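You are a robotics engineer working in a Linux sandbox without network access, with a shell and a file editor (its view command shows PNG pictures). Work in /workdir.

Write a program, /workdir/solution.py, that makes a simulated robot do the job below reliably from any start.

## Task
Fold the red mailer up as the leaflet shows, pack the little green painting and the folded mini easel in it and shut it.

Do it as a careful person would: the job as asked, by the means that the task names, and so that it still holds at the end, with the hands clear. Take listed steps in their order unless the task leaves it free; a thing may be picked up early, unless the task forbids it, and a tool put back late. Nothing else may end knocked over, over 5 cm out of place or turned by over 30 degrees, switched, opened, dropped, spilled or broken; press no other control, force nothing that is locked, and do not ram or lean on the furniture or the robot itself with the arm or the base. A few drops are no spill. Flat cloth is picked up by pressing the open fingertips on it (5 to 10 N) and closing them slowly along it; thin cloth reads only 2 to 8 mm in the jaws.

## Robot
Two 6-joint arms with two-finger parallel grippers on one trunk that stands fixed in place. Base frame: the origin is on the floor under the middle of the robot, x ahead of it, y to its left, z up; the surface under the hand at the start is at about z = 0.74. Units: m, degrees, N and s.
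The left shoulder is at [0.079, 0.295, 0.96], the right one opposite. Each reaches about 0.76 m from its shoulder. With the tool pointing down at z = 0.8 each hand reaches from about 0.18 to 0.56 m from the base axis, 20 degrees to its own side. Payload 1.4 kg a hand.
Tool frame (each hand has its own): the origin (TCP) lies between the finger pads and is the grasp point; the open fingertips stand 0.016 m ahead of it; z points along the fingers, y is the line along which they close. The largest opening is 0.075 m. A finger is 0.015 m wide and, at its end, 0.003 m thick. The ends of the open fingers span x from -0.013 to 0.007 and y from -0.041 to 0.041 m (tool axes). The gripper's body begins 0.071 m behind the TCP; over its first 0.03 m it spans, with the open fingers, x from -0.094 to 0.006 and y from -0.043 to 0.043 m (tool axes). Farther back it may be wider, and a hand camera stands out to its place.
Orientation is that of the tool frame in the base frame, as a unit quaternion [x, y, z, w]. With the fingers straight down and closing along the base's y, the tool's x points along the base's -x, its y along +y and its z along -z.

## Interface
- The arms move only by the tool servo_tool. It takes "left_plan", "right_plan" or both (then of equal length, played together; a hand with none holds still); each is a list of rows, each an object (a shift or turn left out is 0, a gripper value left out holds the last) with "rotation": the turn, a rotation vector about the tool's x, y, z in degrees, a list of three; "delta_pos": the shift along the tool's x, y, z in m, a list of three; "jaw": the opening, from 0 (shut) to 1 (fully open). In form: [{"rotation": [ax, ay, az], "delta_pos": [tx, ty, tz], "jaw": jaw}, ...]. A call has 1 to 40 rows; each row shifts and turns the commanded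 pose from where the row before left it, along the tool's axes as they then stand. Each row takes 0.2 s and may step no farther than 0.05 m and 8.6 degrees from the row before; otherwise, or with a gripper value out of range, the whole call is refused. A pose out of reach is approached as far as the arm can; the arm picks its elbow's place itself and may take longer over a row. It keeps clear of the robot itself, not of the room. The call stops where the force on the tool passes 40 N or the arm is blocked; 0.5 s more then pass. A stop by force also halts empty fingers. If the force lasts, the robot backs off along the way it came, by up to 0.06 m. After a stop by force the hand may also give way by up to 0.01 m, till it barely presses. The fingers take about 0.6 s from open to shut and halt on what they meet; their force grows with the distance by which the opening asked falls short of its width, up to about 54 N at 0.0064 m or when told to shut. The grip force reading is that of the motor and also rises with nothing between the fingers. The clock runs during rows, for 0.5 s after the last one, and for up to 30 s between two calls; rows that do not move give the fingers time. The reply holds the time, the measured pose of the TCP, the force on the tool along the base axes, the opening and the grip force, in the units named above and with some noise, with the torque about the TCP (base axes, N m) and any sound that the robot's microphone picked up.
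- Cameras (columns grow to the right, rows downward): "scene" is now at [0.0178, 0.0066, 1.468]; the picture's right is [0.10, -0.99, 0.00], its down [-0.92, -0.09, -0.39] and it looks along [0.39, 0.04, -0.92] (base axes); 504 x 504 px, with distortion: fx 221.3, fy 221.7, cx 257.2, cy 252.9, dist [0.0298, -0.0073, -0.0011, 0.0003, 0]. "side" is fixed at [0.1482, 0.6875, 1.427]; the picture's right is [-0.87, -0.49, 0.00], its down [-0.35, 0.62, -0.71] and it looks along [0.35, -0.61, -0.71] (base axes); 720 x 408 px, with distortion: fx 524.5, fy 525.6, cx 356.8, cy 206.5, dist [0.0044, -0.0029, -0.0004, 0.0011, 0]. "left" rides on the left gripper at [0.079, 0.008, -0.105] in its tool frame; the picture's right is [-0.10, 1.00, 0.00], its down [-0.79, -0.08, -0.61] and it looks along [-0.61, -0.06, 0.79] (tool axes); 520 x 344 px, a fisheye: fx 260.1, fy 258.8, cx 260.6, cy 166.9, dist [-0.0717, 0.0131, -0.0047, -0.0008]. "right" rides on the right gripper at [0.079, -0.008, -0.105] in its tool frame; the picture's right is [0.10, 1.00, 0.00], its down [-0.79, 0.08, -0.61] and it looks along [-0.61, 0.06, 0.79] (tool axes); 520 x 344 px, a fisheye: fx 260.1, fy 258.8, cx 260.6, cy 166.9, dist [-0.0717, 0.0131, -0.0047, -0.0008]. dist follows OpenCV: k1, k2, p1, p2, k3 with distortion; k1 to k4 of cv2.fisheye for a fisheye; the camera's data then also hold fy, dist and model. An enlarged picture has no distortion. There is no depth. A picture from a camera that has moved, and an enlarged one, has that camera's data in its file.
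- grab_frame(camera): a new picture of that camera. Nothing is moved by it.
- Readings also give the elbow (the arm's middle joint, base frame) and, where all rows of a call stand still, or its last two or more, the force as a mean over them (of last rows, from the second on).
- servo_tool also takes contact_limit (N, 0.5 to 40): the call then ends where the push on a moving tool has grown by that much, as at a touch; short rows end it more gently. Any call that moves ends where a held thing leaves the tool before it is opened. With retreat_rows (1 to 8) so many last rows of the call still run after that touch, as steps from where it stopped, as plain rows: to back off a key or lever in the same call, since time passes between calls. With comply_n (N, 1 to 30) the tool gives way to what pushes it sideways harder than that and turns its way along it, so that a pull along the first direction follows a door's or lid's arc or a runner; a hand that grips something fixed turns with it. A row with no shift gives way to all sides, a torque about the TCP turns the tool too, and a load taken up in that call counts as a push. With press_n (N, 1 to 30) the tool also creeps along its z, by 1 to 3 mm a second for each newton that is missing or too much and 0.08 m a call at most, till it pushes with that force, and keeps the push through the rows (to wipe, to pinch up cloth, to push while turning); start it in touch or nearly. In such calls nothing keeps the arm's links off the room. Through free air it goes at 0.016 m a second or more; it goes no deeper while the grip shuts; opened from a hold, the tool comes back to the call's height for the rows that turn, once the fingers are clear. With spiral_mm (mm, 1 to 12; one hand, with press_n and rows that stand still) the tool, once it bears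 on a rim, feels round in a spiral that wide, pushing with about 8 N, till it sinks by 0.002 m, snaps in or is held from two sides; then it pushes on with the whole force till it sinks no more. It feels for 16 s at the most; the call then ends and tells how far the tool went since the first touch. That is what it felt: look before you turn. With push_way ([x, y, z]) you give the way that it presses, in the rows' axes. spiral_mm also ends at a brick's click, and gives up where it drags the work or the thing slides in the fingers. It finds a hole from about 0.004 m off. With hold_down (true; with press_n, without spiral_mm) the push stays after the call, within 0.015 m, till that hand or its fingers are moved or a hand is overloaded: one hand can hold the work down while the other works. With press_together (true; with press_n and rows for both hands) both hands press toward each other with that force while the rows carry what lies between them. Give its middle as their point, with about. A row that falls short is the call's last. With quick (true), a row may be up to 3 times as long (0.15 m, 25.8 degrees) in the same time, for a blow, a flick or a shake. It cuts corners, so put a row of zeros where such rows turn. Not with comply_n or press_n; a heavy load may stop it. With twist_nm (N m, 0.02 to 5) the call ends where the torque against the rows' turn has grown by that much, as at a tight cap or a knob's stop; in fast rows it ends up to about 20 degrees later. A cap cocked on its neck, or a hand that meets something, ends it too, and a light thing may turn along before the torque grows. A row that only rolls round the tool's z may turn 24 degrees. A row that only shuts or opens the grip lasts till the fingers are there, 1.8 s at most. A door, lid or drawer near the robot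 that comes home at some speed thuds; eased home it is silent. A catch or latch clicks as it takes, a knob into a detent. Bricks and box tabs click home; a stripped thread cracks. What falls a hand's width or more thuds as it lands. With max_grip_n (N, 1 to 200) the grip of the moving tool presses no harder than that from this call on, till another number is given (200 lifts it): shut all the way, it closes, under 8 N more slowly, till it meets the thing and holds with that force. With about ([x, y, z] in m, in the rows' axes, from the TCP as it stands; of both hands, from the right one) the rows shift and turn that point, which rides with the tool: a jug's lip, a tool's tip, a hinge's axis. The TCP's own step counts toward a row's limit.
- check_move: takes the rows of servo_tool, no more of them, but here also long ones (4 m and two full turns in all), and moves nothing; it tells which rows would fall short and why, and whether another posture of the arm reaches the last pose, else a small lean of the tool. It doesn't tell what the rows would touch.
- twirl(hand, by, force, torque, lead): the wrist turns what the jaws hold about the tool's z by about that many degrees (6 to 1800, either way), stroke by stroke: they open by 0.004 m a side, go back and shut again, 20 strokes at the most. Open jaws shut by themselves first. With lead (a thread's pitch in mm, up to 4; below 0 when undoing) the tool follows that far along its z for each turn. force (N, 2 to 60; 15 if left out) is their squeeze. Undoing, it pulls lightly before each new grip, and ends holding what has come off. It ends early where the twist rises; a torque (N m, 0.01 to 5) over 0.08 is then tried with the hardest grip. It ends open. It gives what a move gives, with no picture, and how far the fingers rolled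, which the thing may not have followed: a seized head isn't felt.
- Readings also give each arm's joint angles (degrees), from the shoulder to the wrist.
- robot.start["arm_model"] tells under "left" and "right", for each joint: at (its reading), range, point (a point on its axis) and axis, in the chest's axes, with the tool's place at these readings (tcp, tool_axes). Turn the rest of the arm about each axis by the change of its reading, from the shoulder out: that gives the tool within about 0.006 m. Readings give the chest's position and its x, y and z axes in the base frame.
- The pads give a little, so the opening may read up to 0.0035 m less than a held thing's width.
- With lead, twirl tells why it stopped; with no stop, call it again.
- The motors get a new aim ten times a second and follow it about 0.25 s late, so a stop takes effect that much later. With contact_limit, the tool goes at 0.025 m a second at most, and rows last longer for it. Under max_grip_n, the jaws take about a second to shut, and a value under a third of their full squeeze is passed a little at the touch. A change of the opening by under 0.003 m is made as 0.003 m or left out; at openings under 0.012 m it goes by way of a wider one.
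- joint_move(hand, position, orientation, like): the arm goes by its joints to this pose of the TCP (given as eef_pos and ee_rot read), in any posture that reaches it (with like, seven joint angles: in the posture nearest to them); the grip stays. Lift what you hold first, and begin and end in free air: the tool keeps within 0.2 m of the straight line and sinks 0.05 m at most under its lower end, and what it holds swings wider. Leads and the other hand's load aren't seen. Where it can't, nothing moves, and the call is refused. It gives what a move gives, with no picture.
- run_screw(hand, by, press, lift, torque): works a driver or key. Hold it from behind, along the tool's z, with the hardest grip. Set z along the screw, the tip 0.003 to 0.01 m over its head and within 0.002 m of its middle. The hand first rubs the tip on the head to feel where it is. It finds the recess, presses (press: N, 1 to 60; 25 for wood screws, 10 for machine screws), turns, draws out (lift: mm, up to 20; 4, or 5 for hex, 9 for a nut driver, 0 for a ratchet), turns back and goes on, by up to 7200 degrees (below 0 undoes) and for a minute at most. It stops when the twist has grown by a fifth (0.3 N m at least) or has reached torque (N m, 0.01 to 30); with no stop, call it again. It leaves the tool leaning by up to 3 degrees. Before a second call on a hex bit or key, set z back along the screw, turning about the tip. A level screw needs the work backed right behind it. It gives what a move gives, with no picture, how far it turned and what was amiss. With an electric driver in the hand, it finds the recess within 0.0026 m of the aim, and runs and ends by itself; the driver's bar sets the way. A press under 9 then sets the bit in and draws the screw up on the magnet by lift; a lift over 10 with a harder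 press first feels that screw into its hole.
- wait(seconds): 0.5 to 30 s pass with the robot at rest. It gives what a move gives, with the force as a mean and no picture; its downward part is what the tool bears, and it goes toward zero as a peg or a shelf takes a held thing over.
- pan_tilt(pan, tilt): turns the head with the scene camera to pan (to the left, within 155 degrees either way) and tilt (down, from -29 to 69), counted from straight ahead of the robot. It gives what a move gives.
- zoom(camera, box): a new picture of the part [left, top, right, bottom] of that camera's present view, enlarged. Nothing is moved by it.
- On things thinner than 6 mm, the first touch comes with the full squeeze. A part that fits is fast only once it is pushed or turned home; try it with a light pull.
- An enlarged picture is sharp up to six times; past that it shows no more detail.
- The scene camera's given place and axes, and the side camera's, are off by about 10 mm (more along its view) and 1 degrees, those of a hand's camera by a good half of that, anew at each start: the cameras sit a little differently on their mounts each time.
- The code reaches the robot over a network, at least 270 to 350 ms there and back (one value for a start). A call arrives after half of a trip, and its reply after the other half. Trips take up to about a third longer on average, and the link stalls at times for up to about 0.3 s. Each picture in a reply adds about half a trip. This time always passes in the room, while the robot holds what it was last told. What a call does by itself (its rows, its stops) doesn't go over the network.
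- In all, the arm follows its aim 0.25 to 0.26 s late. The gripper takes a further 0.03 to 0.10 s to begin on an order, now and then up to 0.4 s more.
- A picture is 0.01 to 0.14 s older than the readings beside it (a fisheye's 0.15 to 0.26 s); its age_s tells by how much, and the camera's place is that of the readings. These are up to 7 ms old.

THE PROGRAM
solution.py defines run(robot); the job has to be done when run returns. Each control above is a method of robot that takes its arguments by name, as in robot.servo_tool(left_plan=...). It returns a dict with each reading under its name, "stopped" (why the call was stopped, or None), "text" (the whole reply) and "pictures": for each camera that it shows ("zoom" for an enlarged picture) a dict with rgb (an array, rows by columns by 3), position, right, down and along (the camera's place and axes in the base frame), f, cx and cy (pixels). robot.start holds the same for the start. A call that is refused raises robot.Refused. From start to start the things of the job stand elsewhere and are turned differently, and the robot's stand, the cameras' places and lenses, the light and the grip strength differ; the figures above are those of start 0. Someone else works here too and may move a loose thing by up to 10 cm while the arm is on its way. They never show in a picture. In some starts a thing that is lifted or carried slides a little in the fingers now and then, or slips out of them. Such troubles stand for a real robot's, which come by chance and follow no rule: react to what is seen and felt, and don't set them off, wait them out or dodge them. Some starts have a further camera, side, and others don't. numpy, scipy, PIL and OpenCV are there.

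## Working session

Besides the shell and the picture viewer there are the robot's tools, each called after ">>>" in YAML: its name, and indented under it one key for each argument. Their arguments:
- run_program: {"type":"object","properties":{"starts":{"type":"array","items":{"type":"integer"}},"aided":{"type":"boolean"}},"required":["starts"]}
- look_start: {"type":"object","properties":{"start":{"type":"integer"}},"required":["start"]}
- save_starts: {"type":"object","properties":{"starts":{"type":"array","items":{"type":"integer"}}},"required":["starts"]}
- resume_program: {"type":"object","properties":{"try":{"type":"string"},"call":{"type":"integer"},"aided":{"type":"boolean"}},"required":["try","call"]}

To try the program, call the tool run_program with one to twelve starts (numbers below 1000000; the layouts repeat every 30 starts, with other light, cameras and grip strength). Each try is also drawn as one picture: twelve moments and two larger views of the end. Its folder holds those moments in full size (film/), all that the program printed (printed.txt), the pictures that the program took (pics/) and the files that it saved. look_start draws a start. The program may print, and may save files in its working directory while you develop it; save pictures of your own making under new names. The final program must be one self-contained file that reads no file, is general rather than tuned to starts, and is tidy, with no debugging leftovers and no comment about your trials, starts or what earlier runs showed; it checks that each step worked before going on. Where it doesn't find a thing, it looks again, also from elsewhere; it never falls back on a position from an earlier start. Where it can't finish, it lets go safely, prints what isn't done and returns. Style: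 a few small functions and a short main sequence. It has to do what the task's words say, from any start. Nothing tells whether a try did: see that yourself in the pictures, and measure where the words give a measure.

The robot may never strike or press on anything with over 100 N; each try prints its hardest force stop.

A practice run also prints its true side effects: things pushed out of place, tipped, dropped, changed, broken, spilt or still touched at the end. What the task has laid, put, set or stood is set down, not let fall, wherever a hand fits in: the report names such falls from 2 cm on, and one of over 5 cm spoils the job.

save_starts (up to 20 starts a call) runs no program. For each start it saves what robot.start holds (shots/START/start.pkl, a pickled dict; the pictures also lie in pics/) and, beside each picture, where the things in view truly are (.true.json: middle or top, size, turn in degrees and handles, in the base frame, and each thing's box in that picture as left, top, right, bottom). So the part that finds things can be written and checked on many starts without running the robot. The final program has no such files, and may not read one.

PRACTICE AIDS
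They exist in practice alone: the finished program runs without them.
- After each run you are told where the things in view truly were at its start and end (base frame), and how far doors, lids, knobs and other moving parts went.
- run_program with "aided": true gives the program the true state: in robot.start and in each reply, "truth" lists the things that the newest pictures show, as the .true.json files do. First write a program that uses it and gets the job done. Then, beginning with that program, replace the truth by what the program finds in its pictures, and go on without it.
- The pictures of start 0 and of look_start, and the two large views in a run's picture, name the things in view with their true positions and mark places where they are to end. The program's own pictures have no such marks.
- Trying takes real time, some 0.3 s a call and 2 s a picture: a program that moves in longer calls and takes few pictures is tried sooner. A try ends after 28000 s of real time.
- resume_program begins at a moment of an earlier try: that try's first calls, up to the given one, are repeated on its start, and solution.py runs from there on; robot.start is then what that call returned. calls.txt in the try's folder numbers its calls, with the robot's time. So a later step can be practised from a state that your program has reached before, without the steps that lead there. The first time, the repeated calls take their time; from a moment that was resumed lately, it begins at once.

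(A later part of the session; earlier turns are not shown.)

```bash
cd /workdir && cat src/k_crease.py src/l_tray.py
```

```text
# ---------------------------------------------------------------- creasing the blank

U, V = np.eye(3)[:2]
FRONT, BACK = -1, 1
ENDS = {FRONT: "front", BACK: "back"}


def on(panel, point, **angles):
    """Where a point of a panel is at these angles, given by kind of crease."""
    return apply(folded({name: angles.get(name.split()[-1], 0) for name in CREASES})[panel], point)


def rise(rig, *arms):
    """Take the hands up off the mailer and out to its sides."""
    low = [arm for arm in arms if rig.aim(arm).at[2] < 120]
    if low:
        rig.both({arm: [rig.aim(arm).raised(4)] for arm in low}, pace=7)
        rig.both({arm: [rig.aim(arm).raised(124 - rig.aim(arm).at[2])] for arm in low}, pace=40)
    rig.travel({arm: goal((225, -30, 170), (-0.3, 0, -1), gap=arm.goal.gap) for arm in arms})


def hold_down(rig, arm, u, v):
    """Pin the blank to the table, with the wrist leant out of the other hand's way."""
    g = goal((u, v, 2), (-0.65, np.interp(v, (-80, 0, 20, 80), (0.25, 0, 0, 0.7)), -1), U)
    rig.go(arm, g.raised(90), g.raised(20), pace=40)
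    rig.go(arm, g.raised(3), pace=8)
    rig.press(arm, g, 21)


def lever(hinge, v, angle, radius, lean, inward=0, onward=0, lift=0):
    """Shut fingers with their flat against a panel that stands at `angle` on a crease along v."""
    out, ahead = U * cos(angle) + UP * sin(angle), UP * cos(angle) - U * sin(angle)
    z = -sin(lean), np.interp(v, (-80, 0, 80), (-0.1, 0, 0.38)), -cos(lean)
    return goal((hinge, v, lift) + radius * out, z, push=onward * ahead - inward * out, point=(0, 2, 0))


def pry(rig, arm, hinge, edge, v):
    """Lift a flat panel's edge off the table by the friction of the fingers pushed against it."""
    at, r = partial(lever, hinge, v), edge - hinge
    g = at(0, r + 6, -5)
    rig.go(arm, g.raised(90), g.raised(20), pace=40)
    rig.go(arm, g.raised(5), g.pushing(-7 * UP), at(0, r, -5, 13, -7), pace=5)
    rig.go(arm, *[at(a, r, -5 - 0.4 * a, 10, 1) for a in range(5, 51, 5)], pace=8)
    rig.go(arm, at(45, r + 15, -8), at(15, r + 15, 10), pace=15)


def crease_ear(rig, arm, end):
    """Lay an ear right over, so that it springs back to stand upright."""
    v = 78 * end
    at = partial(lever, 85, v)
    keep_in_reach(rig, REACH if end == BACK else FRONT_REACH)
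    hold_down(rig, rig.other(arm), 25, v)
    pry(rig, arm, 85, 137, v)
    over = [at(a, 40, 25, lift=a / 35) for a in range(20, 181, 20)]
    rig.go(arm, at(4, 60, 25), at(6, 44, 25), *over, at(180, 40, 25, onward=4, lift=5), pace=12)
    rig.go(arm, *[at(a, 40, 25, lift=5) for a in range(160, 59, -25)], pace=25)
    rise(rig, *rig.arms)
    confirm(rig, {f"{arm.name} {ENDS[end]} ear": 91}, 0.85)


def curl_side(rig, arm):
    """Bend the end of a side wall up far enough for a finger to get under it."""
    keep_in_reach(rig)
    hold_down(rig, rig.other(arm), 45, 15)
    pry(rig, arm, 154, 210.5, 0)
    rise(rig, *rig.arms)
    confirm(rig, {arm.name + " inner": 13}, 0.55)


def on_ear(end, spot, gap, angle, inward=0, onward=0, off=0, roll=0):
    """A finger laid across the edge of an ear whose wall is at `angle`."""
    at = on("right back ear", (*spot, CARD / 2), back=angle, ear=97)
    out, flip, R = unit((at - (0, 56.5, CARD / 2)) * [0, 1, 1]), np.array([1, end, 1]), spin(U * roll)
    pitch, flank = np.interp(angle, (0, 60), (42, 30)), gap / 2 or np.interp(angle, (50, 70), (-5, 5))
    along, across = (-cos(pitch), 0.3 * (gap > 0), -sin(pitch)), (sin(pitch), 0, -cos(pitch))
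    return goal((at + off * out) * flip, R @ along, R @ across, (onward * np.cross(U, out) - inward * out) * flip, gap,
                point=(6, -end * flank, -18))


def ready_ear(rig, arm, end):
    """Bend an ear in again, if it has been borne on before and so may splay out."""
    if (arm.name, end) not in rig.used_ears:
        rig.used_ears.add((arm.name, end))
        return
    _, v, z = on("right back ear", (112, 84, 0), back=rig.angles[ENDS[end]], ear=90)
    outside, inside = [goal((u, end * v, z), (-cos(50), 0, -sin(50)), -UP) for u in (120, 52)]
    rig.travel({arm: outside.raised(70)})
    rig.go(arm, outside, pace=25)
    rig.go(arm, inside.pushing(-2 * U), pace=12, rest=2)
    rig.go(arm, outside, outside.raised(70), pace=25)


def crease_wall(rig, arm, end):
    """Stand the front or back wall up by its ear; it springs halfway back."""
    at = partial(on_ear, end, (124, 105), 0)
    keep_in_reach(rig)
    hold_down(rig, rig.other(arm), 30, 0)
    ready_ear(rig, arm, end)
    first = rig.angles[ENDS[end]]
    rig.travel({arm: at(first, off=15).raised(70)})
    rig.go(arm, at(first, off=15), pace=30)
    rig.go(arm, at(first, 3), *[at(a, 7.2, 4.8 + 0.8 * end) for a in np.linspace(first, 92 + 5 * end, 11)])
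    rig.go(arm, *[at(a, 2) for a in (82, 70, 55)], at(42), at(42, off=15), pace=15)
    rise(rig, *rig.arms)
    confirm(rig, {ENDS[end]: 39 - 4 * end})


# ---------------------------------------------------------------- putting up the tray

def front_grip(angle, gap, height=32):
    slant = max(angle, 78)
    return goal(on("front", (48, -56.5 - height, CARD / 2), front=angle), (-0.5, cos(slant), -sin(slant)), U, gap=gap)


def pinch_front(rig, arm):
    """Stand the front wall up between the fingers, and hold the mailer by it."""
    g = front_grip(rig.angles["front"], 40, 42).shifted(-5 * V)
    rig.go(arm, g.raised(90), g.raised(40), pace=40)
    rig.go(arm, g, pace=12)
    rig.go(arm, front_grip(60, 26, 38), front_grip(75, 14, 34), front_grip(88, 8), pace=7)
    rig.go(arm, front_grip(88, 0), front_grip(88, 0).pushing(-10 * UP), rest=2)
    require(1 < arm.gap < 5, "the front wall is not between the fingers")


def let_go_front(rig, arm):
    rig.go(arm, front_grip(88, 0), front_grip(88, 12), rest=2)
    rig.go(arm, front_grip(88, 12, 75), pace=12)
    rise(rig, arm)


def hold_ears(rig, arm):
    """Draw the back wall up by its ear and bear on both ears of this side, which keeps both walls up."""
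    for end in ENDS:
        ready_ear(rig, arm, end)
    at, first = partial(on_ear, BACK, (104, 112.5), 74), rig.angles["back"]
    rig.travel({arm: at(first, off=12).raised(60)})
    rig.go(arm, at(first, off=12), pace=30)
    rig.go(arm, *[at(first + t * (94 - first), 8 + 6 * t, 8.5 * t, roll=-10 * min(1, 2 * t))
                  for t in np.linspace(0, 1, 7)], pace=7)
    for roll in (-5, -3, -1.5, 0, 1.5, 3, 4.5):    # lower the free finger till it takes its share on the front ear
        g = at(91, roll=roll).pushing(-26 * UP - 2.5 * V)
        rig.go(arm, replace(g, contact=np.multiply(g.contact, (1, ramp(roll, 0, -5), 1))), pace=5)
        log('off', rig.box[:3, 0] @ arm.moment / max(arm.force[2], 8), end=' ')
        if rig.box[:3, 0] @ arm.moment <= 5 * arm.force[2]:
            return
    raise Failed("the fingers do not bear on both ears")


def side_grip(z, gap, v=-8, pitch=25):
    return goal((85, v, z), (0, sin(pitch), -cos(pitch)), gap=gap)


def push_ears(rig, arm):
    """Push both ears of this side well in, since one that splays out blocks the side wall."""
    def at(u):
        return goal((u, 0, 24), (-cos(50), 0, -sin(50)), -UP, gap=54)

    rig.travel({arm: at(122).raised(70)})
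    rig.go(arm, at(122), pace=25)
    rig.go(arm, at(58).pushing(-3 * U), pace=12, rest=2)
    rig.go(arm, at(110), at(130).raised(75), pace=25)


def straddle(u, z, gap, pitch=25, lean=0):
    """Fingers either side of a side wall, the inner one at (u, z)."""
    along = -sin(lean), sin(pitch) * cos(lean), -cos(pitch) * cos(lean)
    return goal((u, -8, z), along, gap=gap, point=(0, gap / 2 + 1, 0))


def raise_side(rig, arm):
    """Get a finger under a side wall's curled end and swing the whole side upright."""
    def at(angle):
        late = ramp(angle, 35, 90)
        r = 81 + 19 * late
        return straddle(92 + r * cos(angle), r * sin(angle), 50 * late ** 2, 25 * late, 55 - 50 * late)

    under = [straddle(u, z, 0, 0, 55) for u, z in ((232, 2), (203, 2), (192, 12), (176, 14))]
    rig.travel({arm: under[0].raised(90)})
    rig.go(arm, under[0].raised(20), pace=40)
    rig.go(arm, under[0], *[g.pushing(-2 * U) for g in under[1:]], pace=7)
    rig.go(arm, *[at(a).pushing(2 * (UP * cos(a + 20) - U * sin(a + 20))) for a in range(20, 91, 10)])


def rolling(angle):
    """One finger on the inner wall, `angle` past upright, and the other outside the outer wall."""
    r = np.interp(angle, (0, 45, 90, 150), (40, 38, 40, 51))
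    u = 88.2 - 6.8 * ramp(angle, 0, 90) - r * sin(angle) + 3 * cos(angle)
    return straddle(u, 60.4 + r * cos(angle) + 3 * sin(angle), 50 if angle <= 90 else 90 - u, 25, 5 * ramp(angle, 165, 120))


def roll_side(rig, arm):
    """Roll the inner wall over the ears, and pinch it to the outer wall."""
    rig.go(arm, *map(rolling, range(15, 151, 15)), pace=12)
    rig.go(arm, straddle(64, 10, 26), straddle(74, 13, 16), straddle(84, 16, 0), rest=4)
    note(rig, 'rolled', arm.name)
    require(5 < arm.gap < 13, f"the {arm.name} inner wall does not come down")


def seat_side(rig, arm):
    """Stroke the pinched side wall down till its tabs click into their slots, and press on its top.

    A front or back wall that leans is in the way of that, so the other hand rocks them between strokes."""
    other = rig.other(arm)
    held = rig.aim(other)
    for rock, squeeze in ((0, 7), (7, 7), (-7, 7), (14, 12), (0, 12)):
        rig.both({arm: [side_grip(17, 0).pushing(-(squeeze + 7) * UP)], other: [held.shifted(rock * V)]})
        rig.grip(arm, 0, squeeze)
        rig.both({arm: [rig.aim(arm).shifted(-3 * UP)], other: [held]}, pace=3)
        note(rig, 'stroke', arm.name)
        rig.go(arm, side_grip(14, 0))
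        rig.grip(arm, 12)
        if "click" in rig.heard:
            break
        rig.go(arm, side_grip(20, 12))
        rig.grip(arm, 0)
    rig.go(arm, side_grip(14, 24), side_grip(75, 24), pace=15)
    require("click" in rig.heard, f"the tabs of the {arm.name} side wall do not click home")
    rig.go(arm, side_grip(75, 4), pace=15, rest=1)
    rig.go(arm, side_grip(65, 4), pace=6)
    rig.press(arm, side_grip(64, 4), 25, pace=6, rest=2)
    rig.go(arm, side_grip(65, 4), side_grip(80, 4), pace=15)


def fold_side(rig, arm):
    push_ears(rig, arm)
    raise_side(rig, arm)
    note(rig, 'raised', arm.name)
    rig.heard = ""
    roll_side(rig, arm)
    seat_side(rig, arm)
    rig.angles.update({f"{arm.name} {part}": 90 for part in ("front ear", "back ear", "outer", "top", "inner")})


def hold_side(rig, arm):
    rig.travel({arm: side_grip(85, 26)})
    rig.go(arm, side_grip(25, 26), side_grip(25, 0), side_grip(25, 0).pushing(-8 * UP), pace=12)
    require(5 < arm.gap < 13, f"the {arm.name} side wall is not between the fingers")


def slide_tray(rig, arm, place):
    """Slide the tray over the table by the side wall that the hand holds."""
    held = rig.aim(arm)
    rig.go(arm, held.pushing(-2 * UP))
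    rig.box = place
    rig.go(arm, held.pushing(-2 * UP), held, pace=12)
    look(rig)


def let_go_side(rig, arm):
    rig.grip(arm, 20)
    rig.go(arm, rig.aim(arm).raised(70), pace=15)
    rise(rig, arm)


def fold_first_side(rig):
    """Stand the front and back walls up, and lock them with the right side wall."""
    keep_in_reach(rig)
    hold_down(rig, rig.left, 45, 15)
    pinch_front(rig, rig.right)
    rise(rig, rig.left)
    confirm(rig, {"front": 88})
    hold_ears(rig, rig.left)
    let_go_front(rig, rig.right)
    confirm(rig, {"back": 90, "front": 88}, 0.92)
    fold_side(rig, rig.right)


def fold_second_side(rig):
    hold_side(rig, rig.right)
    rise(rig, rig.left)
    slide_tray(rig, rig.right, pose(p=(0, -105, 0)) @ work_place(rig, REACH))    # clear of what stands on the left
    fold_side(rig, rig.left)
    rise(rig, rig.left)
    slide_tray(rig, rig.right, work_place(rig, REACH))
    let_go_side(rig, rig.right)
    confirm(rig, {"left outer": 90, "right outer": 90}, 0.9)


def straighten_tray(rig):
    if not lies_at(rig, work_place(rig, REACH), 1.6):
        rise(rig, rig.right)
        hold_side(rig, rig.right)
        slide_tray(rig, rig.right, work_place(rig, REACH))
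        let_go_side(rig, rig.right)
```

```bash
cd /workdir && cat src/h_survey.py src/i_goods.py src/j_drag.py
```

```text
# ---------------------------------------------------------------- taking stock

FINGER_ENDS = np.array([[5.2, -38.5, 15.5], [5.2, 38.5, 15.5]])
VIEWPOINTS = [goal(at, z, x, gap=FULL_GAP) for at, z, x in (
    ((150, 40, 140), (-1.6, 0, -1), (1, 0, 0)), ((0, -30, 125), (-0.3, 0.3, -1), (1, 0.6, 0)),
    ((20, 0, 125), (0, 0.1, -1), (1, -0.3, 0)), ((40, 70, 120), (0, 0.2, -1), (0.5, -1, 0)),
    ((0, 80, 120), (-0.5, 0.3, -1), (0, -1, 0)), ((20, 0, 120), (0, 0.75, -1), (0, -1, 0)),
    ((70, 0, 125), (0, 0, -1), (0, -1, 0)), ((60, 40, 120), (-0.5, 0, -1), (-1, -1, 0)))]
WORK_PLACE = planar(395, 10, -91, TABLE)


def park(rig, *arms):
    rig.fly({arm: goal((255, -425 * arm.side, 960), x=(-1, 0, 0), gap=FULL_GAP) for arm in arms})


def find_blank(rig):
    """Find the flat blank, and learn from it how the head's camera is off."""
    park(rig, *rig.arms)
    for pan, tilt in ((-5, 62), (25, 55), (-30, 55)):
        rig.robot.pan_tilt(pan=pan, tilt=tilt)
        rig.head = rig.picture("scene")
        box, score = search_mailer(View(rig.head), WORK_PLACE[:3, 3], rig.angles, range(0, 360, 4))
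        if score > 0.5:
            view = rig.overhead(apply(box, BLANK_MIDDLE), 260)
            rig.box, given = fit_mailer(view, box, rig.angles, (16, 8), {})[0], view.pose
            fit_camera(view, rig.box, rig.angles)
            rig.correction, rig.tints["scene"] = view.pose @ inverse(given), table_tint(view, rig.box)
            return
    raise Failed("the mailer is nowhere to be seen")


def find_finger_ends(views, mount):
    """Pixels of the open fingers' ends: the tips of what is dark in all of a hand's views."""
    light = np.median([view.rgb.max(2) for view in views], 0)
    for end in FINGER_ENDS:
        at, behind = views[0].pixels([end, end - (4, 0, 20)], mount)
        grid = np.moveaxis(np.mgrid[-40:40:0.25, -40:40:0.25], 0, -1) + at
        patch = cv2.remap(light, grid.astype(np.float32), None, cv2.INTER_LINEAR)
        _, labels, stats, _ = cv2.connectedComponentsWithStats(np.uint8(patch < np.percentile(patch, [2, 60]).mean()))
        dark = grid[labels == 1 + stats[1:, cv2.CC_STAT_AREA].argmax()]
        ahead = dark @ unit(at - behind)
        yield dark[ahead > ahead.max() - 1.5].mean(0)


def calibrate(rig, arm):
    """Learn the errors of an arm's readings and of its camera's mount from views of the blank."""
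    shoulder, usual, middle = arm.points[0], apply(WORK_PLACE, BLANK_MIDDLE), apply(rig.box, BLANK_MIDDLE)
    frame = pose(p=shoulder) @ planar(0, 0, arm.bearing(middle) - arm.bearing(usual)) @ pose(p=-shoulder) @ WORK_PLACE
    views, shots = [], []
    for g in VIEWPOINTS:
        rig.fly({arm: mirrored(g, arm.side).moved(frame)}, rest=2)
        views.append(rig.hand_view(arm))
        fit_camera(views[-1], rig.box, rig.angles)
        found, sought = support(views[-1], rig.box, rig.angles, 1)
        if found > max(80, 0.45 * sought):
            shots.append((arm.q, views[-1]))
    park(rig, arm)
    require(len(shots) >= 3, f"the {arm.name} hand's camera does not make out the mailer")
    ends = np.array(list(find_finger_ends(views, arm.given_mount)))

    def residuals(x):
        arm.mount, arm.offsets, arm.shift = arm.given_mount @ nudge(x[:6]), x[6:12], x[12:]
        misses = [inverse(arm.true_pose(q)) @ view.pose @ inverse(arm.mount) for q, view in shots]
        return np.concatenate([np.r_[apply(miss, TIP) - TIP, 4 * unspin(miss[:3, :3])] for miss in misses] + [
            (views[0].pixels(FINGER_ENDS, arm.mount) - ends).ravel(), x / [7, 7, 12, 1, 1, 1, 1, 1, 1, 3, 3, 3, 15, 15, 4]])

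    residuals(least_squares(residuals, np.zeros(15)).x)
    rig.tints[arm.name] = np.median([table_tint(view, rig.box) for _, view in shots], 0)


def calibrate_arms(rig):
    """Calibrate both arms, and put the error that they share down to the head's camera."""
    look(rig)
    before = apply(rig.box, RIM_AT)
    for arm in rig.arms:
        calibrate(rig, arm)
    look(rig)
    require(np.abs(apply(rig.box, RIM_AT) - before).max() < 4, "the mailer does not lie still")
    back = pose(p=-np.mean([arm.shift for arm in rig.arms], 0) * [1, 1, 0])
    rig.box, rig.correction = back @ rig.box, back @ rig.correction
    for arm in rig.arms:
        arm.shift = apply(back, arm.shift)
        arm.anchor()
        rig.reset(arm)


def look(rig, expected=()):
    """Find the mailer anew, and measure the creases that a step should have brought to these angles."""
    expected = dict(expected)
    angles, near = {**rig.angles, **expected}, rig.box[:3, 3]
    view = rig.overhead(apply(rig.box, (0, 110, 0)), 265)
    fits = [measure_mailer(view, rig.box, angles, expected)]
    if fits[0][0] < 0.6:
        view = rig.overhead(apply(rig.box, BLANK_MIDDLE), 400)
        box = search_mailer(view, near, angles, yaw_of(rig.box) + np.arange(-72, 73, 4))[0]
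        fits.append(measure_mailer(rig.overhead(apply(box, (0, 110, 0)), 265), box, angles, expected))
    share, box, angles = max(fits, key=lambda fit: fit[0])
    require(share > 0.2, "the mailer cannot be made out")
    rig.box, rig.angles = box, angles


def confirm(rig, expected, share=0.7):
    look(rig, expected)
    for name, angle in expected.items():
        require(rig.angles[name] > share * angle, f"the mailer's {name} panel is not folded")


# ---------------------------------------------------------------- moving the goods

CARRY = 30.0


def reaching(at, pitch, heading, **more):
    """Fingers pitched down along a heading, with the camera under them and their lowest corner at `at`."""
    z = cos(pitch) * cos(heading), cos(pitch) * sin(heading), -sin(pitch)
    return goal(at, z, -UP, point=(6, 0, 0), **more)


def locate(rig, item):
    """Where an item lies, seen from the head or else from the right hand."""
    arm = rig.right
    park(rig, arm)
    for heading in (None, 30, 0, -30):
        if heading is None:
            centre, half, camera = (480, -190), 410, "scene"
            view = rig.overhead(centre, half)
        else:
            centre, half, camera = arm.points[0][:2] + 480 * np.array([cos(heading), sin(heading)]), 240, arm.name
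            rig.fly({arm: reaching((*centre, TABLE + 260), 70, heading, gap=FULL_GAP)}, rest=2)
            view = rig.hand_view(arm)
        place = item.find(view, rig.tints[camera], centre, half)
        if place is not None:
            return place
    raise Failed(f"the {item.name} is nowhere to be seen")


def hovering(arm, g):
    return replace(g, at=g.at + 70 * UP - 15 * unit((g.at - arm.points[0]) * [1, 1, 0]))


def plan_grasp(arm, item, place):
    """The squarest grip within reach on an item lying there, and how far short of its middle that is.

    The best pitch is the one at which the hand will fit between the front wall and the lid."""
    radial = arm.bearing(place[:3, 3])
    along = radial + wrap(yaw_of(place) - radial, 180)
    shorts = [-hold * cos(along - yaw_of(place)) for hold in item.holds]
    ways = [(abs(askew) + 45 * rank + 15 * choice, askew, short, pitch)
            for askew in range(-50, 51, 10) for rank, short in enumerate(shorts)
            for choice, pitch in enumerate((np.interp(short, (-23, 0, 23, 34), (49, 53, 66, 73)), 55, 48, 65, 80))]
    for bend, (_, askew, short, pitch) in product((37, 27, 15), sorted(ways)):
        g = reaching(place[:3, 3] - short * np.array([cos(along), sin(along), 0]), pitch, along + askew, gap=FULL_GAP)
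        if arm.reaches(g, hovering(arm, g), bend=bend):
            return g, short
    raise Failed(f"the {item.name} lies out of reach")


def descend(rig, arm, g):
    """Come down lightly on a goal, making up for how far aside the fingers are found above it."""
    rig.play({arm: [g.raised(42), g.raised(24)]}, 15)
    aside = (apply(arm.true_pose(), TIP) - g.at) * [1, 1, 0]
    rig.play({arm: [g.shifted(-aside).raised(5), g.shifted(-aside).pushing(-UP)]}, 10)
    log('down', aside[:2], apply(arm.true_pose(), TIP) - g.at, 'f', arm.force[2], end=' ')


def pick(rig, item, place):
    """Take an item up in the right hand; gives the hand's pitch, and how far short of the middle it grips."""
    arm = rig.right
    for _ in range(3):
        rig.fly({arm: hovering(arm, plan_grasp(arm, item, place)[0])}, rest=2)
        expected, place = place, item.find(rig.hand_view(arm), rig.tints[arm.name], place[:3, 3], 130)
        require(place is not None, f"the {item.name} is no longer where it was")
        if np.linalg.norm((place - expected)[:3, 3]) < 15:
            break
    g, short = plan_grasp(arm, item, place)
    descend(rig, arm, g)
    rig.grip(arm, 0, 7)
    if arm.gap > 44:    # only sides that are parallel bear a hard squeeze
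        rig.grip(arm, 0, 25)
    short += (g.at - apply(arm.true_pose(), TIP)) @ unit(g.R[:, 2] * [1, 1, 0])
    log(item.name, 'gap', arm.gap, 'short', short)
    rig.play({arm: [arm.goal.raised(CARRY)]}, 8)
    check_held(arm, item)
    return np.degrees(np.arcsin(-g.R[2, 2])), short


def check_held(arm, item):
    require(arm.gap > 15, f"the {item.name} is not in the hand")


def set_down(rig, arm, g):
    """Lower what the hand holds till it rests, and draw the fingers off it."""
    descend(rig, arm, g)
    rig.grip(arm, arm.gap + 8)
    rig.play({arm: [arm.goal.backed(25), arm.goal.backed(25).raised(70)]}, 15)


def put_aside(rig, item, y):
    """Lay an item down on the right, out of the way of the folding."""
    arm = rig.right
    pitch, short = pick(rig, item, locate(rig, item))
    for x in max(400, rig.near + 75) + np.arange(0, 61, 15):
        g = reaching((x - short, y, TABLE), pitch, arm.bearing((x, y)))
        if arm.reaches(g):
            break
    rig.fly({arm: g.raised(CARRY)})
    check_held(arm, item)
    set_down(rig, arm, g)


def is_packed(rig, item):
    place = locate(rig, item)
    look(rig)
    corners = apply(inverse(rig.box) @ place, np.vstack(item.bars))
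    log('corners', corners.min(0), corners.max(0))
    return (np.abs(corners - 5 * V)[:, :2] < (69, 57)).all()


def pack(rig, item):
    arm, place = rig.right, locate(rig, item)
    pitch, short = pick(rig, item, place)

    def at(u, v, z):
        return reaching((u, min(v - short, v + 18), z), pitch, 90).moved(rig.box)

    if apply(inverse(rig.box), place[:3, 3])[0] > 150:    # stay low as long as can be, in case it slips
        look(rig)
        rig.fly({arm: at(160, -10, CARRY)})
        check_held(arm, item)
        rig.play({arm: [at(135, -10, 80), at(item.berth, -10, 77)]}, 25)
    else:
        rig.play({arm: [arm.goal.raised(80 - CARRY)]}, 15)
        rig.fly({arm: at(item.berth, -10, 77)})
    check_held(arm, item)
    set_down(rig, arm, at(item.berth, 1, CARD))
    if item is PAINTING:    # nudge it on, farther than the gripping fingers had room for
        rig.play({arm: [at(-14, -8, 80), at(-14, 3, 7), at(6, 3, 7), at(-6, 3, 12), at(-6, -15, 90)]}, 12)
    require(is_packed(rig, item), f"the {item.name} does not lie in the mailer")


# ---------------------------------------------------------------- making room

REACH, FRONT_REACH = 412, 495    # how far off the mailer may lie: for all work, and for work on its front


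def survey_table(rig):
    """See how far from the robot the table begins, and where it stops being free behind the blank."""
    park(rig, *rig.arms)
    grid = level_grid((500, WORK_PLACE[1, 3]), 380, 4)[:, 65:-65]
    rgb = rig.overhead(grid.mean((0, 1)), 380).plan(grid)
    bare = np.linalg.norm(tint(cv2.blur(rgb, (3, 3))) - rig.tints["scene"], axis=-1) < 0.1
    free = cv2.medianBlur(np.uint8(bare | (redness(rgb) > 0.1)), 7).mean(1) > 0.85
    blocked, middle = grid[~free, 0, 0], apply(rig.box, BLANK_MIDDLE)[0]
    rig.near = blocked[blocked < middle - 120].max(initial=rig.near)
    rig.far = blocked[blocked > middle + 120].min(initial=900)


def work_place(rig, farthest):
    """Where the mailer is to lie: within both hands' reach, and as far as can be on the free table."""
    place = WORK_PLACE.copy()
    place[0, 3] = np.clip(max(min(place[0, 3], rig.far - 300), rig.near + 108), 380, farthest)
    return place


def trail(box, handle, shift, turn):
    """The way to pull a point of the blank for it to trail toward a shift and turn, and what is left."""
    points, middle = [apply(box, handle)], apply(box, BLANK_MIDDLE)
    for _ in range(8):
        lever = np.cross(UP, points[-1] - middle)
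        step = shift + np.radians(turn) * lever
        step /= max(1, np.linalg.norm(step) / 18)
        turned = lever @ step / (GYRATION ** 2 + lever @ lever)
        moved = step - turned * lever
        middle, shift, turn = middle + moved, shift - moved, turn - np.degrees(turned)
        points.append(points[-1] + step)
    return points, np.hypot(np.linalg.norm(shift), GYRATION * np.radians(turn))


def plan_drag(rig, shift, turn, weight):
    """The arm and the goals of the best pull within reach."""
    flat = [panel for name, panel in PANELS.items() if folded(rig.angles)[name][2, 2] > cos(15)]
    handles = [BLANK_MIDDLE + CARD * UP + 25 * unit(shift) @ rig.box[:3, :3]]
    handles += [(*(panel.outline.min(0) + panel.outline.max(0)) / 2, CARD) for panel in flat]
    for share, pitch in ((1, 78), (1, 62), (0.5, 78), (0.5, 62)):
        ways = [trail(rig.box, handle, share * shift, share * turn) for handle in handles]
        for points, _ in sorted(ways, key=lambda way: way[1]):
            push = 3 * unit(points[-1] - points[0]) - weight * UP
            for arm in sorted(rig.arms, key=lambda arm: np.linalg.norm(points[-1] - arm.points[1])):
                goals = [reaching(point, pitch, arm.bearing(point), push=push) for point in points]
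                if np.min(points, 0)[0] > rig.near + 30 and arm.reaches(goals[0].raised(70), goals[-1].raised(70), *goals):
                    return arm, goals
    raise Failed("the mailer lies out of reach")


def lies_at(rig, place, slack):
    return np.linalg.norm(np.r_[(place - rig.box)[:2, 3], wrap(yaw_of(place) - yaw_of(rig.box))] / (12, 16, 4)) < slack


def drag_blank(rig, place):
    """Slide the blank to its place under the fingertips: first along, then round."""
    weight, before = 8, np.inf
    for _ in range(20):
        park(rig, *rig.arms)
        look(rig)
        if lies_at(rig, place, 1):
            return
        shift, turn = apply(place, BLANK_MIDDLE) - apply(rig.box, BLANK_MIDDLE), wrap(yaw_of(place) - yaw_of(rig.box))
        left = np.hypot(np.linalg.norm(shift), GYRATION * np.radians(turn))
        weight, before = min(14, weight + 2 * (left > 0.85 * before)), left
        arm, goals = plan_drag(rig, 1.25 * shift, 1.25 * turn * (np.linalg.norm(shift) < 70), weight)
        rig.fly({arm: goals[0].raised(70)})
        rig.play({arm: [goals[0].raised(6), replace(goals[0], push=-weight * UP)]}, 12)
        rig.play({arm: goals}, 20)
        log(f'{arm.name[0]}{weight}:{left:.0f}', end=' ')
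        rig.play({arm: [goals[-1].raised(70)]}, 20)
    raise Failed("the mailer does not slide to where both hands can fold it")


def keep_in_reach(rig, farthest=REACH):
    if not lies_at(rig, work_place(rig, farthest), 2):
        drag_blank(rig, work_place(rig, farthest))
    rise(rig, *rig.arms)
```

```bash
cd /workdir && cat src/e_cam.py src/f_track.py src/g_items.py; cat dev/harness.py
```

```text
# ---------------------------------------------------------------- pictures

TABLE = 740.0


class View:
    """A picture, with the lens and the pose of the camera that took it."""

    def __init__(self, picture, correction=np.eye(4)):
        self.lens, self.rgb = picture, picture["rgb"].astype(np.float32)
        R = Rotation.from_matrix(np.array([picture[k] for k in ("right", "down", "along")]).T).as_matrix()
        self.pose = correction @ pose(R, np.array(picture["position"]) * 1000)

    def pixels(self, points, camera=None):
        local = apply(inverse(self.pose if camera is None else camera), points)
        x, y = np.moveaxis(local[..., :2] / local[..., 2:].clip(1), -1, 0)
        r2, k = x * x + y * y + 1e-12, self.lens.get("dist", [0] * 5)
        if self.lens.get("model") == "fisheye":
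            angle = np.arctan(np.sqrt(r2))
            gain = angle * np.polyval([*k[::-1], 1], angle ** 2) / np.sqrt(r2)
        else:
            gain = np.polyval([k[1], k[0], 1], r2.clip(0, 3))
        f = self.lens["f"]
        return np.stack([x * gain * f + self.lens["cx"], y * gain * self.lens.get("fy", f) + self.lens["cy"]], -1)

    def colours(self, pixels):
        """The colours at an array of pixels; black outside the picture."""
        return cv2.remap(self.rgb, pixels.astype(np.float32), None, cv2.INTER_LINEAR)

    def plan(self, grid):
        return self.colours(self.pixels(grid))

    def shadow(self, points):
        """The outline of the part of the table that a convex body hides from the camera."""
        eye = self.pose[:3, 3]
        rays = points - eye
        return cv2.convexHull(np.float32(eye + rays * (TABLE - eye[2]) / rays[:, 2:])[:, :2].copy())[:, 0]


def level_grid(centre, half, step, height=0.0):
    """Points of a level square: rows along the base's x, columns along its y."""
    x, y = np.mgrid[-half:half + step:step, -half:half + step:step]
    return np.stack([x + centre[0], y + centre[1], 0 * x + TABLE + height], -1)


def redness(rgb):
    return (rgb[..., 0] - rgb[..., 1]) / (rgb[..., 0] + rgb[..., 1] + 10)


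# ---------------------------------------------------------------- seeing the mailer

def panel_sides(panel):
    return zip(panel.outline, np.roll(panel.outline, -1, 0))


def rim_samples():
    """Points along all panels' outlines: panel number, place, outward normal, whether cut."""
    rows = []
    for number, (name, panel) in enumerate(PANELS.items()):
        creases = [PANELS[n] for n in CREASES if name in (n, PANELS[n].parent)]
        for a, b in panel_sides(panel):
            along = unit(b - a)
            outward = np.array([along[1], -along[0]])
            cut = all(np.abs((np.array([a, b]) - c.pivot) @ c.outward).max() > 0.1 for c in creases)
            rows += [(number, (*(a + s * along + outward * (not cut)), CARD / 2), (*outward, 0), cut)
                     for s in np.arange(3, np.linalg.norm(b - a) - 2.5, 4)]
    return [np.array(column) for column in zip(*rows)]


def panel_fences():
    """Half-planes that bound each panel, padded to one length."""
    fences = np.tile([0.0, 0.0, -1.0], (len(PANELS), 12, 1))
    for fence, panel in zip(fences, PANELS.values()):
        sides = ConvexHull(panel.outline).equations
        fence[:len(sides)] = sides
    return fences


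RIM_PANEL, RIM_AT, RIM_OUTWARD, RIM_CUT = rim_samples()
FENCES = panel_fences()


def panel_poses(box, angles):
    return box @ np.array(list(folded(angles).values()))


def panel_corners(box, angles):
    return [apply(T, np.insert(panel.outline, 2, CARD / 2, 1))
            for T, panel in zip(panel_poses(box, angles), PANELS.values())]


def carried(poses, points):
    return np.einsum("nij,nj->ni", poses[:, :3, :3], points) + poses[:, :3, 3]


def first_hit(poses, eye, points, skip):
    """How far short of each point the ray from the eye first meets a panel; -inf for none."""
    rays, lengths = unit(points - eye), np.linalg.norm(points - eye, axis=1)
    short = np.full(len(points), -np.inf)
    for number, (T, fence) in enumerate(zip(poses, FENCES)):
        origin, heading = apply(inverse(T), eye), rays @ T[:3, :3]
        distance = -origin[2] / (heading[:, 2] + 1e-9)
        crossing = origin[:2] + distance[:, None] * heading[:, :2]
        hit = (crossing @ fence[:, :2].T + fence[:, 2] < 0).all(1) & (skip != number) & (distance > 0)
        short[hit] = np.maximum(short, lengths - distance)[hit]
    return short


def find_edges(view, poses, reach):
    """Match the rim points at which red should end with such edges, `reach` pixels around.

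    Gives a function from panel poses and camera pose to the misses, and the number sought."""
    eye, T = view.pose[:3, 3], poses[RIM_PANEL]
    sight, outward = unit(eye - carried(T, RIM_AT)), carried(T, RIM_OUTWARD) - T[:, :3, 3]
    facing = np.sum(sight * T[:, :3, 2], 1)
    local = RIM_AT + np.sign(facing)[:, None] * UP * CARD / 2
    points = carried(T, local)
    beyond = points + 4 * unit(np.cross(sight, np.cross(outward, T[:, :3, 2]))) * np.sign(facing)[:, None]
    shows = np.isinf(first_hit(poses, eye, beyond, RIM_PANEL)) | RIM_CUT & (np.sum(sight * outward, 1) > 0.45)
    at = view.pixels(points)
    seen = shows & (first_hit(poses, eye, points, RIM_PANEL) < 1)
    seen &= ((at > 5) & (at < np.array(view.rgb.shape[1::-1]) - 6)).all(1)
    if not seen.any():
        return lambda *_: np.zeros(0), 0
    tangent = unit(view.pixels(points + np.cross(outward, T[:, :3, 2])) - at)
    normal = tangent[:, ::-1] * [1, -1]
    normal *= np.sign(np.sum(normal * (view.pixels(beyond) - at), 1))[:, None]
    offset, found = red_ends(view, at[seen], normal[seen], reach)
    keep = np.flatnonzero(seen)[found]
    edge = at[keep] + normal[keep] * offset[found, None]

    def misses(poses, camera=None):
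        return np.sum((view.pixels(carried(poses[RIM_PANEL[keep]], local[keep]), camera) - edge) * normal[keep], 1)

    return misses, seen.sum()


def red_ends(view, at, normal, reach):
    """How far along each normal red gives way to something lighter, and whether it does."""
    steps = np.arange(-reach - 2.5, reach + 2.6, 0.5)
    rgb = view.colours(at[:, None] + normal[:, None] * steps[:, None])
    red, rows = redness(rgb), np.arange(len(at))[:, None]
    fall = (red[:, 2:-8] - red[:, 8:-2]) * (red[:, :-10] > 0.25) * (rgb[:, 8:-2, 1] > 1.1 * rgb[:, 2:-8, 1])
    best = np.argmax(fall * (1 - 0.4 * np.abs(steps[5:-5]) / reach), 1)[:, None]
    window = best + np.arange(11)
    slope = np.clip(-np.diff((rgb[..., 0] - rgb[..., 1])[rows, window]), 1e-3, None) ** 2
    return np.sum(slope * (steps[window[:, 1:]] - 0.25), 1) / slope.sum(1), fall[rows, best][:, 0] > 0.13


def nudge(x):
    return pose(spin(x[3:6]), x[:3])


def support(view, box, angles, within=1.5):
    """How many rim points are seen where they should be, and how many were sought."""
    poses = panel_poses(box, angles)
    misses, sought = find_edges(view, poses, within + 1)
    return np.sum(1 / (1 + (misses(poses) / within) ** 4)), sought


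def fit_camera(view, box, angles):
    """Correct the pose of the view's camera by a mailer whose place is given."""
    poses = panel_poses(box, angles)
    for reach in (24, 16, 8, 4, 2):
        misses = find_edges(view, poses, reach)[0]
        fit = least_squares(lambda x: np.r_[misses(poses, view.pose @ nudge(x)), x[:3] / 30, x[3:] / 5],
                            np.zeros(6), loss="cauchy", f_scale=reach / 4)
        view.pose = view.pose @ nudge(fit.x)


def fit_mailer(view, box, angles, reaches, slack):
    """Refine the box's pose, and the angles that have a slack (in degrees)."""
    start = box, dict(angles)

    def state(x):
        turned = {name: start[1][name] + change for name, change in zip(slack, x[3:])}
        return start[0] @ planar(*x[:3]), {**start[1], **turned}

    x, spread = np.zeros(3 + len(slack)), np.r_[60, 60, 30, list(slack.values())]
    for reach in reaches:
        misses = find_edges(view, panel_poses(*state(x)), reach)[0]

        def residuals(x):
            miss = misses(panel_poses(*state(x)))
            return np.r_[miss / np.hypot(reach / 3, miss), x / spread]

        x = least_squares(residuals, x, method="lm", ftol=1e-3).x
    return state(x)


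def mailer_evidence(rgb):
    """1 where it is red, -1 where it is not, and nearly 0 where a dark hand may hide it."""
    return np.where(redness(rgb) > 0.27, 1, np.where(rgb[..., 1] > 90, -1, -0.1)).astype(np.float32)


def scan_crease(view, box, angles, name):
    """The angle of one crease at which the mailer's outline fits best; in doubt, the given one."""
    evidence = mailer_evidence(view.rgb)

    def merit(angle):
        mask = np.zeros(evidence.shape, np.uint8)
        for corners in panel_corners(box, {**angles, name: angle}):
            cv2.fillPoly(mask, [np.int32(view.pixels(corners) * 16)], 1, shift=4)
        return evidence[mask > 0].sum() - 3 * abs(angle - angles[name])

    tried = angles[name] + np.arange(-120, 61, 4)
    return max(tried[(tried > -4) & (tried < 125)], key=merit)


def measure_mailer(view, box, angles, loose):
    """The share of the rim that is borne out, the pose and the angles, with the loose creases anywhere."""
    box = fit_mailer(view, box, angles, (14, 7), {})[0]
    for name in loose:
        angles = {**angles, name: scan_crease(view, box, angles, name)}
    slack = {name: 8 for name in CREASES if name in loose or angles[name] > 5}
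    box, angles = fit_mailer(view, box, angles, (6, 3, 2), slack)
    found, sought = support(view, box, angles)
    return found / max(sought, 1), box, angles


def best_match(evidence, grid, shape, yaws, rim=0):
    """The score, place and yaw at which polygons, given by shape(yaw), cover the most evidence.

    With a rim (mm), evidence that close around them counts against the place."""
    step, best = grid[1, 0, 0] - grid[0, 0, 0], (-np.inf,)
    for yaw in yaws:
        polygons = [p[:, 1::-1] / step for p in shape(yaw)]
        half = int(max(np.abs(p).max() for p in polygons) + rim / step) + 2
        mask = np.zeros((2 * half + 1,) * 2, np.float32)
        for p in polygons:
            cv2.fillPoly(mask, [np.int32((p + half) * 16)], 1, shift=4)
        around = cv2.dilate(mask, cv2.getStructuringElement(cv2.MORPH_ELLIPSE, (2 * int(rim / step) + 1,) * 2)) - mask
        score = cv2.filter2D(evidence, -1, (mask - around / 2) / mask.sum(), borderType=cv2.BORDER_CONSTANT)
        if score.max() > best[0]:
            best = score.max(), grid[np.unravel_index(score.argmax(), score.shape)], yaw
    return best


def search_mailer(view, near, angles, yaws):
    """A rough pose for the mailer, from where the picture is red."""
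    grid = level_grid(near, 520, 4)

    def shadows(yaw):
        return [view.shadow(corners) - near[:2] for corners in panel_corners(planar(*near[:2], yaw, TABLE), angles)]

    score, place, yaw = best_match(mailer_evidence(view.plan(grid)), grid, shadows, yaws)
    return planar(*place[:2], yaw, TABLE), score


# ---------------------------------------------------------------- seeing the table and the goods

def tint(rgb):
    """Logarithms of red over green and of green over blue: a colour cast only shifts them."""
    return -np.diff(np.log(rgb + 8))


def table_tint(view, box):
    """The tint of the green table around the flat blank."""
    rgb = view.plan(level_grid(apply(box, BLANK_MIDDLE), 230, 4))
    tints = tint(rgb[(redness(rgb) < 0.15) & (rgb[..., 1] > 80)])
    return np.median(tints[tints @ [1, -1] <= np.percentile(tints @ [1, -1], 60)], 0)


def lime(red, yellow):
    return ramp(yellow, 0.08, 0.35) * ramp(red, 0.36, 0.26)


def wood(red, yellow):
    return ramp(yellow, 0.02, 0.14) * ramp(red, 0.15, 0.3) * ramp(red, 0.85, 0.65) * ramp(yellow - red, 0.35, 0.15)


def bar(a, b, width, bottom, top):
    """The corners of a level bar from a to b."""
    side = unit(np.subtract(b, a))[::-1] * [width / 2, -width / 2]
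    return np.array([(*(end + s * side), z) for end in (a, b) for s in (1, -1) for z in (bottom, top)])


@dataclass
class Item:
    """A thing to pack. Its length lies along its own x; it is gripped across, at the first x of `holds` in reach."""
    name: str
    colour: callable
    bars: list
    holds: tuple
    berth: float

    def find(self, view, table, centre, half):
        """Its pose on the table within a square, or None."""
        def shadows(yaw):
            return [view.shadow(apply(planar(*centre[:2], yaw, TABLE), b)) - centre[:2] for b in self.bars]

        for half in (half, 110):
            grid = level_grid(centre, half, max(1, half / 150))
            rgb = view.plan(grid)
            evidence = self.colour(*np.moveaxis(tint(rgb) - table, -1, 0)) * ramp(rgb[..., 1], 40, 70)
            score, centre, yaw = best_match(evidence.astype(np.float32), grid, shadows, range(0, 360, 4), rim=7)
        return planar(*centre[:2], yaw, TABLE) if score > 0.33 else None


PAINTING = Item("painting", lime, [bar((-37.5, 0), (37.5, 0), 52, 0, 17)], (0, 14, -14, 30, -30), 24)
EASEL = Item("easel", wood, [bar((-45, 17.5), (45, 8), 7, 0, 9), bar((-45, -17.5), (45, -8), 7, 0, 9),
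                             bar((-42, 0), (42, 0), 7, 0, 9), bar((-23, -24), (-23, 24), 7, 9, 18),
                             bar((23, -14), (23, 14), 7, 9, 15)], (-23, 23, -34, 34), -27)
import pickle,glob,os
np.set_printoptions(precision=1,suppress=True,linewidth=200)
TN={'front wall':'front','back wall':'back','lid':'lid','tuck flap':'flap'}
def tname(n):
    n=n[11:];return TN.get(n) or n.replace(' wall top',' top').replace(' wall','').replace('lid wing','wing')
def short(n): return ''.join(w[0] for w in n.split()) if ' ' in n else n
def truth_of(r):
    t=r.get('truth') or []
    if isinstance(t,dict): t=t.get('things',t)
    return {x['name']:x for x in t}
_play=Rig.play
def _p(s,*a,**k):
    n=len(s.heard)
    try: return _play(s,*a,**k)
    finally:
        for l in s.heard[n:].split('\n'):
            if any(w in l.lower() for w in('reach','stopped in','click','thud','sound','heard','crack','left the')): print('   >>',l[:170])
Rig.play=_p
_take=Rig.take;FMAX={}
def _t(s,r):
    _take(s,r)
    for a in s.arms: a.moment=np.array(r.get(a.name+'_moment',[0,0,0]))*1000;FMAX[a.name[0]]=max(FMAX.get(a.name[0],0),np.linalg.norm(a.force))
    return r
Rig.take=_t
SEEN={}
def real(rig): return type(rig.robot).__name__!='Sim'
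def zoom_at(rig,cam,at=(0,20,50),r=190):
    p=rig.cams[cam];C=np.array([p['right'],p['down'],p['along']])@(apply(rig.box,at)-np.array(p['position'])*1000)
    c=C[:2]/C[2]*p['f']+[p['cx'],p['cy']];w=r*p['f']/C[2];h=w*(1 if cam=='scene' else .7)
    return rig.robot.zoom(camera=cam,box=[c[0]-w,c[1]-h,c[0]+w,c[1]+h])
def true_state(rig,reply=None):
    if not real(rig):
        B=rig.robot.body('base');return planar(*B[:2,3],np.degrees(np.arctan2(B[1,0],B[0,0])),740),rig.robot.angles(),0
    T=truth_of(reply or rig.robot.wait(seconds=.5));m=T.get('red mailer')
    A={tname(n):t['now'] for n,t in T.items() if 'now' in t and 'red' in n}
    for w in ('front','back'):
        e=T.get('red mailer right %s ear'%w) or T.get('red mailer left %s ear'%w)
        if w not in A and e:
            x=np.array(e['axis']);x=x*np.sign(x[2]) if abs(x[2])>.1 else None
            if x is not None: A[w]=np.degrees(np.arctan2(x[2],x@rig.box[:3,1]*(1 if w=='back' else -1)))
    return (planar(*np.array(m['centre'][:2])*1000,m['yaw'],740) if m else rig.box),A,m and m['tilt']
def note(rig,tag,cam=None,**k):
    hs=' '.join('%s%s f%s g%.1f m%.0f'%(a.name[0].upper(),(rig.tip(a)-rig.aim(a).at).round().astype(int),(rig.box[:3,:3].T@a.force*[a.side,1,1]).round().astype(int),a.gap,rig.box[:3,0]@getattr(a,'moment',UP)) for a in rig.arms)
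    if not real(rig): return rig.robot.note(tag+(' '+hs if tag[-1]=='*' else ''))
    r=None
    for c in (cam or '').split(): r=zoom_at(rig,c,**k) if c in('scene','side') else rig.robot.grab_frame(camera=c)
    B,A,tilt=true_state(rig,r);D=inverse(rig.box)@(getattr(rig,'W',np.eye(4)) if tilt is not None else np.eye(4))@B
    print(tag,'| box %.0f %.0f y%.0f t%s |'%(*D[:2,3],unspin(D[:3,:3])[2],tilt),' '.join('%s=%.0f'%(short(n),A[n]) for n in CREASES if n in A and abs(A[n]-SEEN.get(n,0))>(.6 if n in("front","back") else 1.5) and not SEEN.update({n:A[n]})),'|',hs)
def true_look(rig):
    B,A,_=true_state(rig,zoom_at(rig,'scene') if real(rig) else None);rig.box=B;rig.angles.update(A)
def save(rig,tag=''):
    if not real(rig): return
    r=rig.robot.wait(seconds=.5)
    pickle.dump(({k:v for k,v in vars(rig).items() if k not in('robot','left','right','arms','go')},[dict(vars(a),goal=vars(a.goal)) for a in rig.arms]),open('/workdir/tmp/s2_%s_%s.pkl'%(r['t'],r['right_eef_pos'][0]),'wb'));open('saved.txt','a').write('SAVED %s %s\n'%(tag,r['t']))
def load(robot):
    st=dict(robot.start);s0=pickle.load(open('/workdir/shots/14/start.pkl','rb'))
    class R: start={**s0,**st,**({'pictures':s0['pictures']} if st['t'] else {})}
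    rig=Rig(R);rig.robot=robot
    if not real(rig): look(rig);return rig
    if st['t']==0: rig.cams=st['pictures'];return rig
    f=min(sorted(glob.glob('/workdir/tmp/s[t2]_*.pkl'),key=os.path.getmtime)[::-1],key=lambda f:abs(float(f.split('_')[1])-st['t'])+1000*abs(float(f.split('_')[2][:-4])-st['right_eef_pos'][0]))
    S=pickle.load(open(f,'rb'))
    if 'st_' in f:
        rig.box=pose(S['B'][:3,:3],S['B'][:3,3]*1000);rig.cams={'scene':S['sc'],'side':S['side']}
        for a in rig.arms: a.offsets=np.degrees(S['dq'][a.name]);a.shift=S['db'][a.name]*1000;a.anchor();T=S['cmd'][a.name];a.command=pose(T[:3,:3],T[:3,3]*1000)
    else:
        vars(rig).update(S[0])
        for a,v in zip(rig.arms,S[1]): a.effort=1.;vars(a).update(v);a.goal=Goal(**a.goal)
    return rig
def log(*a,**k): print(*[round(float(x),2) if isinstance(x,(float,np.floating)) else x for x in a],**k)
def true_look(rig,tag=''):
    if not real(rig):
        B,A,_=true_state(rig);rig.box=B;rig.angles.update(A);return
    z=rig.robot.zoom;got=[]
    class P:
        def zoom(s,**k): got.append(z(**k));return got[-1]
    rob,rig.robot=rig.robot,P();v=rig.overhead(apply(rig.box,(0,130,0)),275);rig.robot=rob
    B,A,tilt=true_state(rig,got[0]);before=rig.box,dict(rig.angles)
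    if tilt is not None: rig.box=rig.W@B
    rig.angles.update(A);rig.looks=getattr(rig,'looks',0)+1
    v.rgb=v.rgb.astype('u1');pickle.dump((tag,vars(v),before,(rig.box,dict(rig.angles),tilt),[vars(a) for a in rig.arms if 0],[a.true_pose() for a in rig.arms]),open('look_%02d.pkl'%rig.looks,'wb'))
    D=inverse(before[0])@rig.box
    print(tag,'| box %.0f %.0f y%.0f t%s |'%(*D[:2,3],yaw_of(D),tilt),' '.join('%s=%.0f'%(short(n),A[n]) for n in A if abs(A[n]-before[1][n])>2.5),'| g %.1f %.1f f %.0f %.0f'%(rig.right.gap,rig.left.gap,FMAX.pop('r',0),FMAX.pop('l',0)))
```

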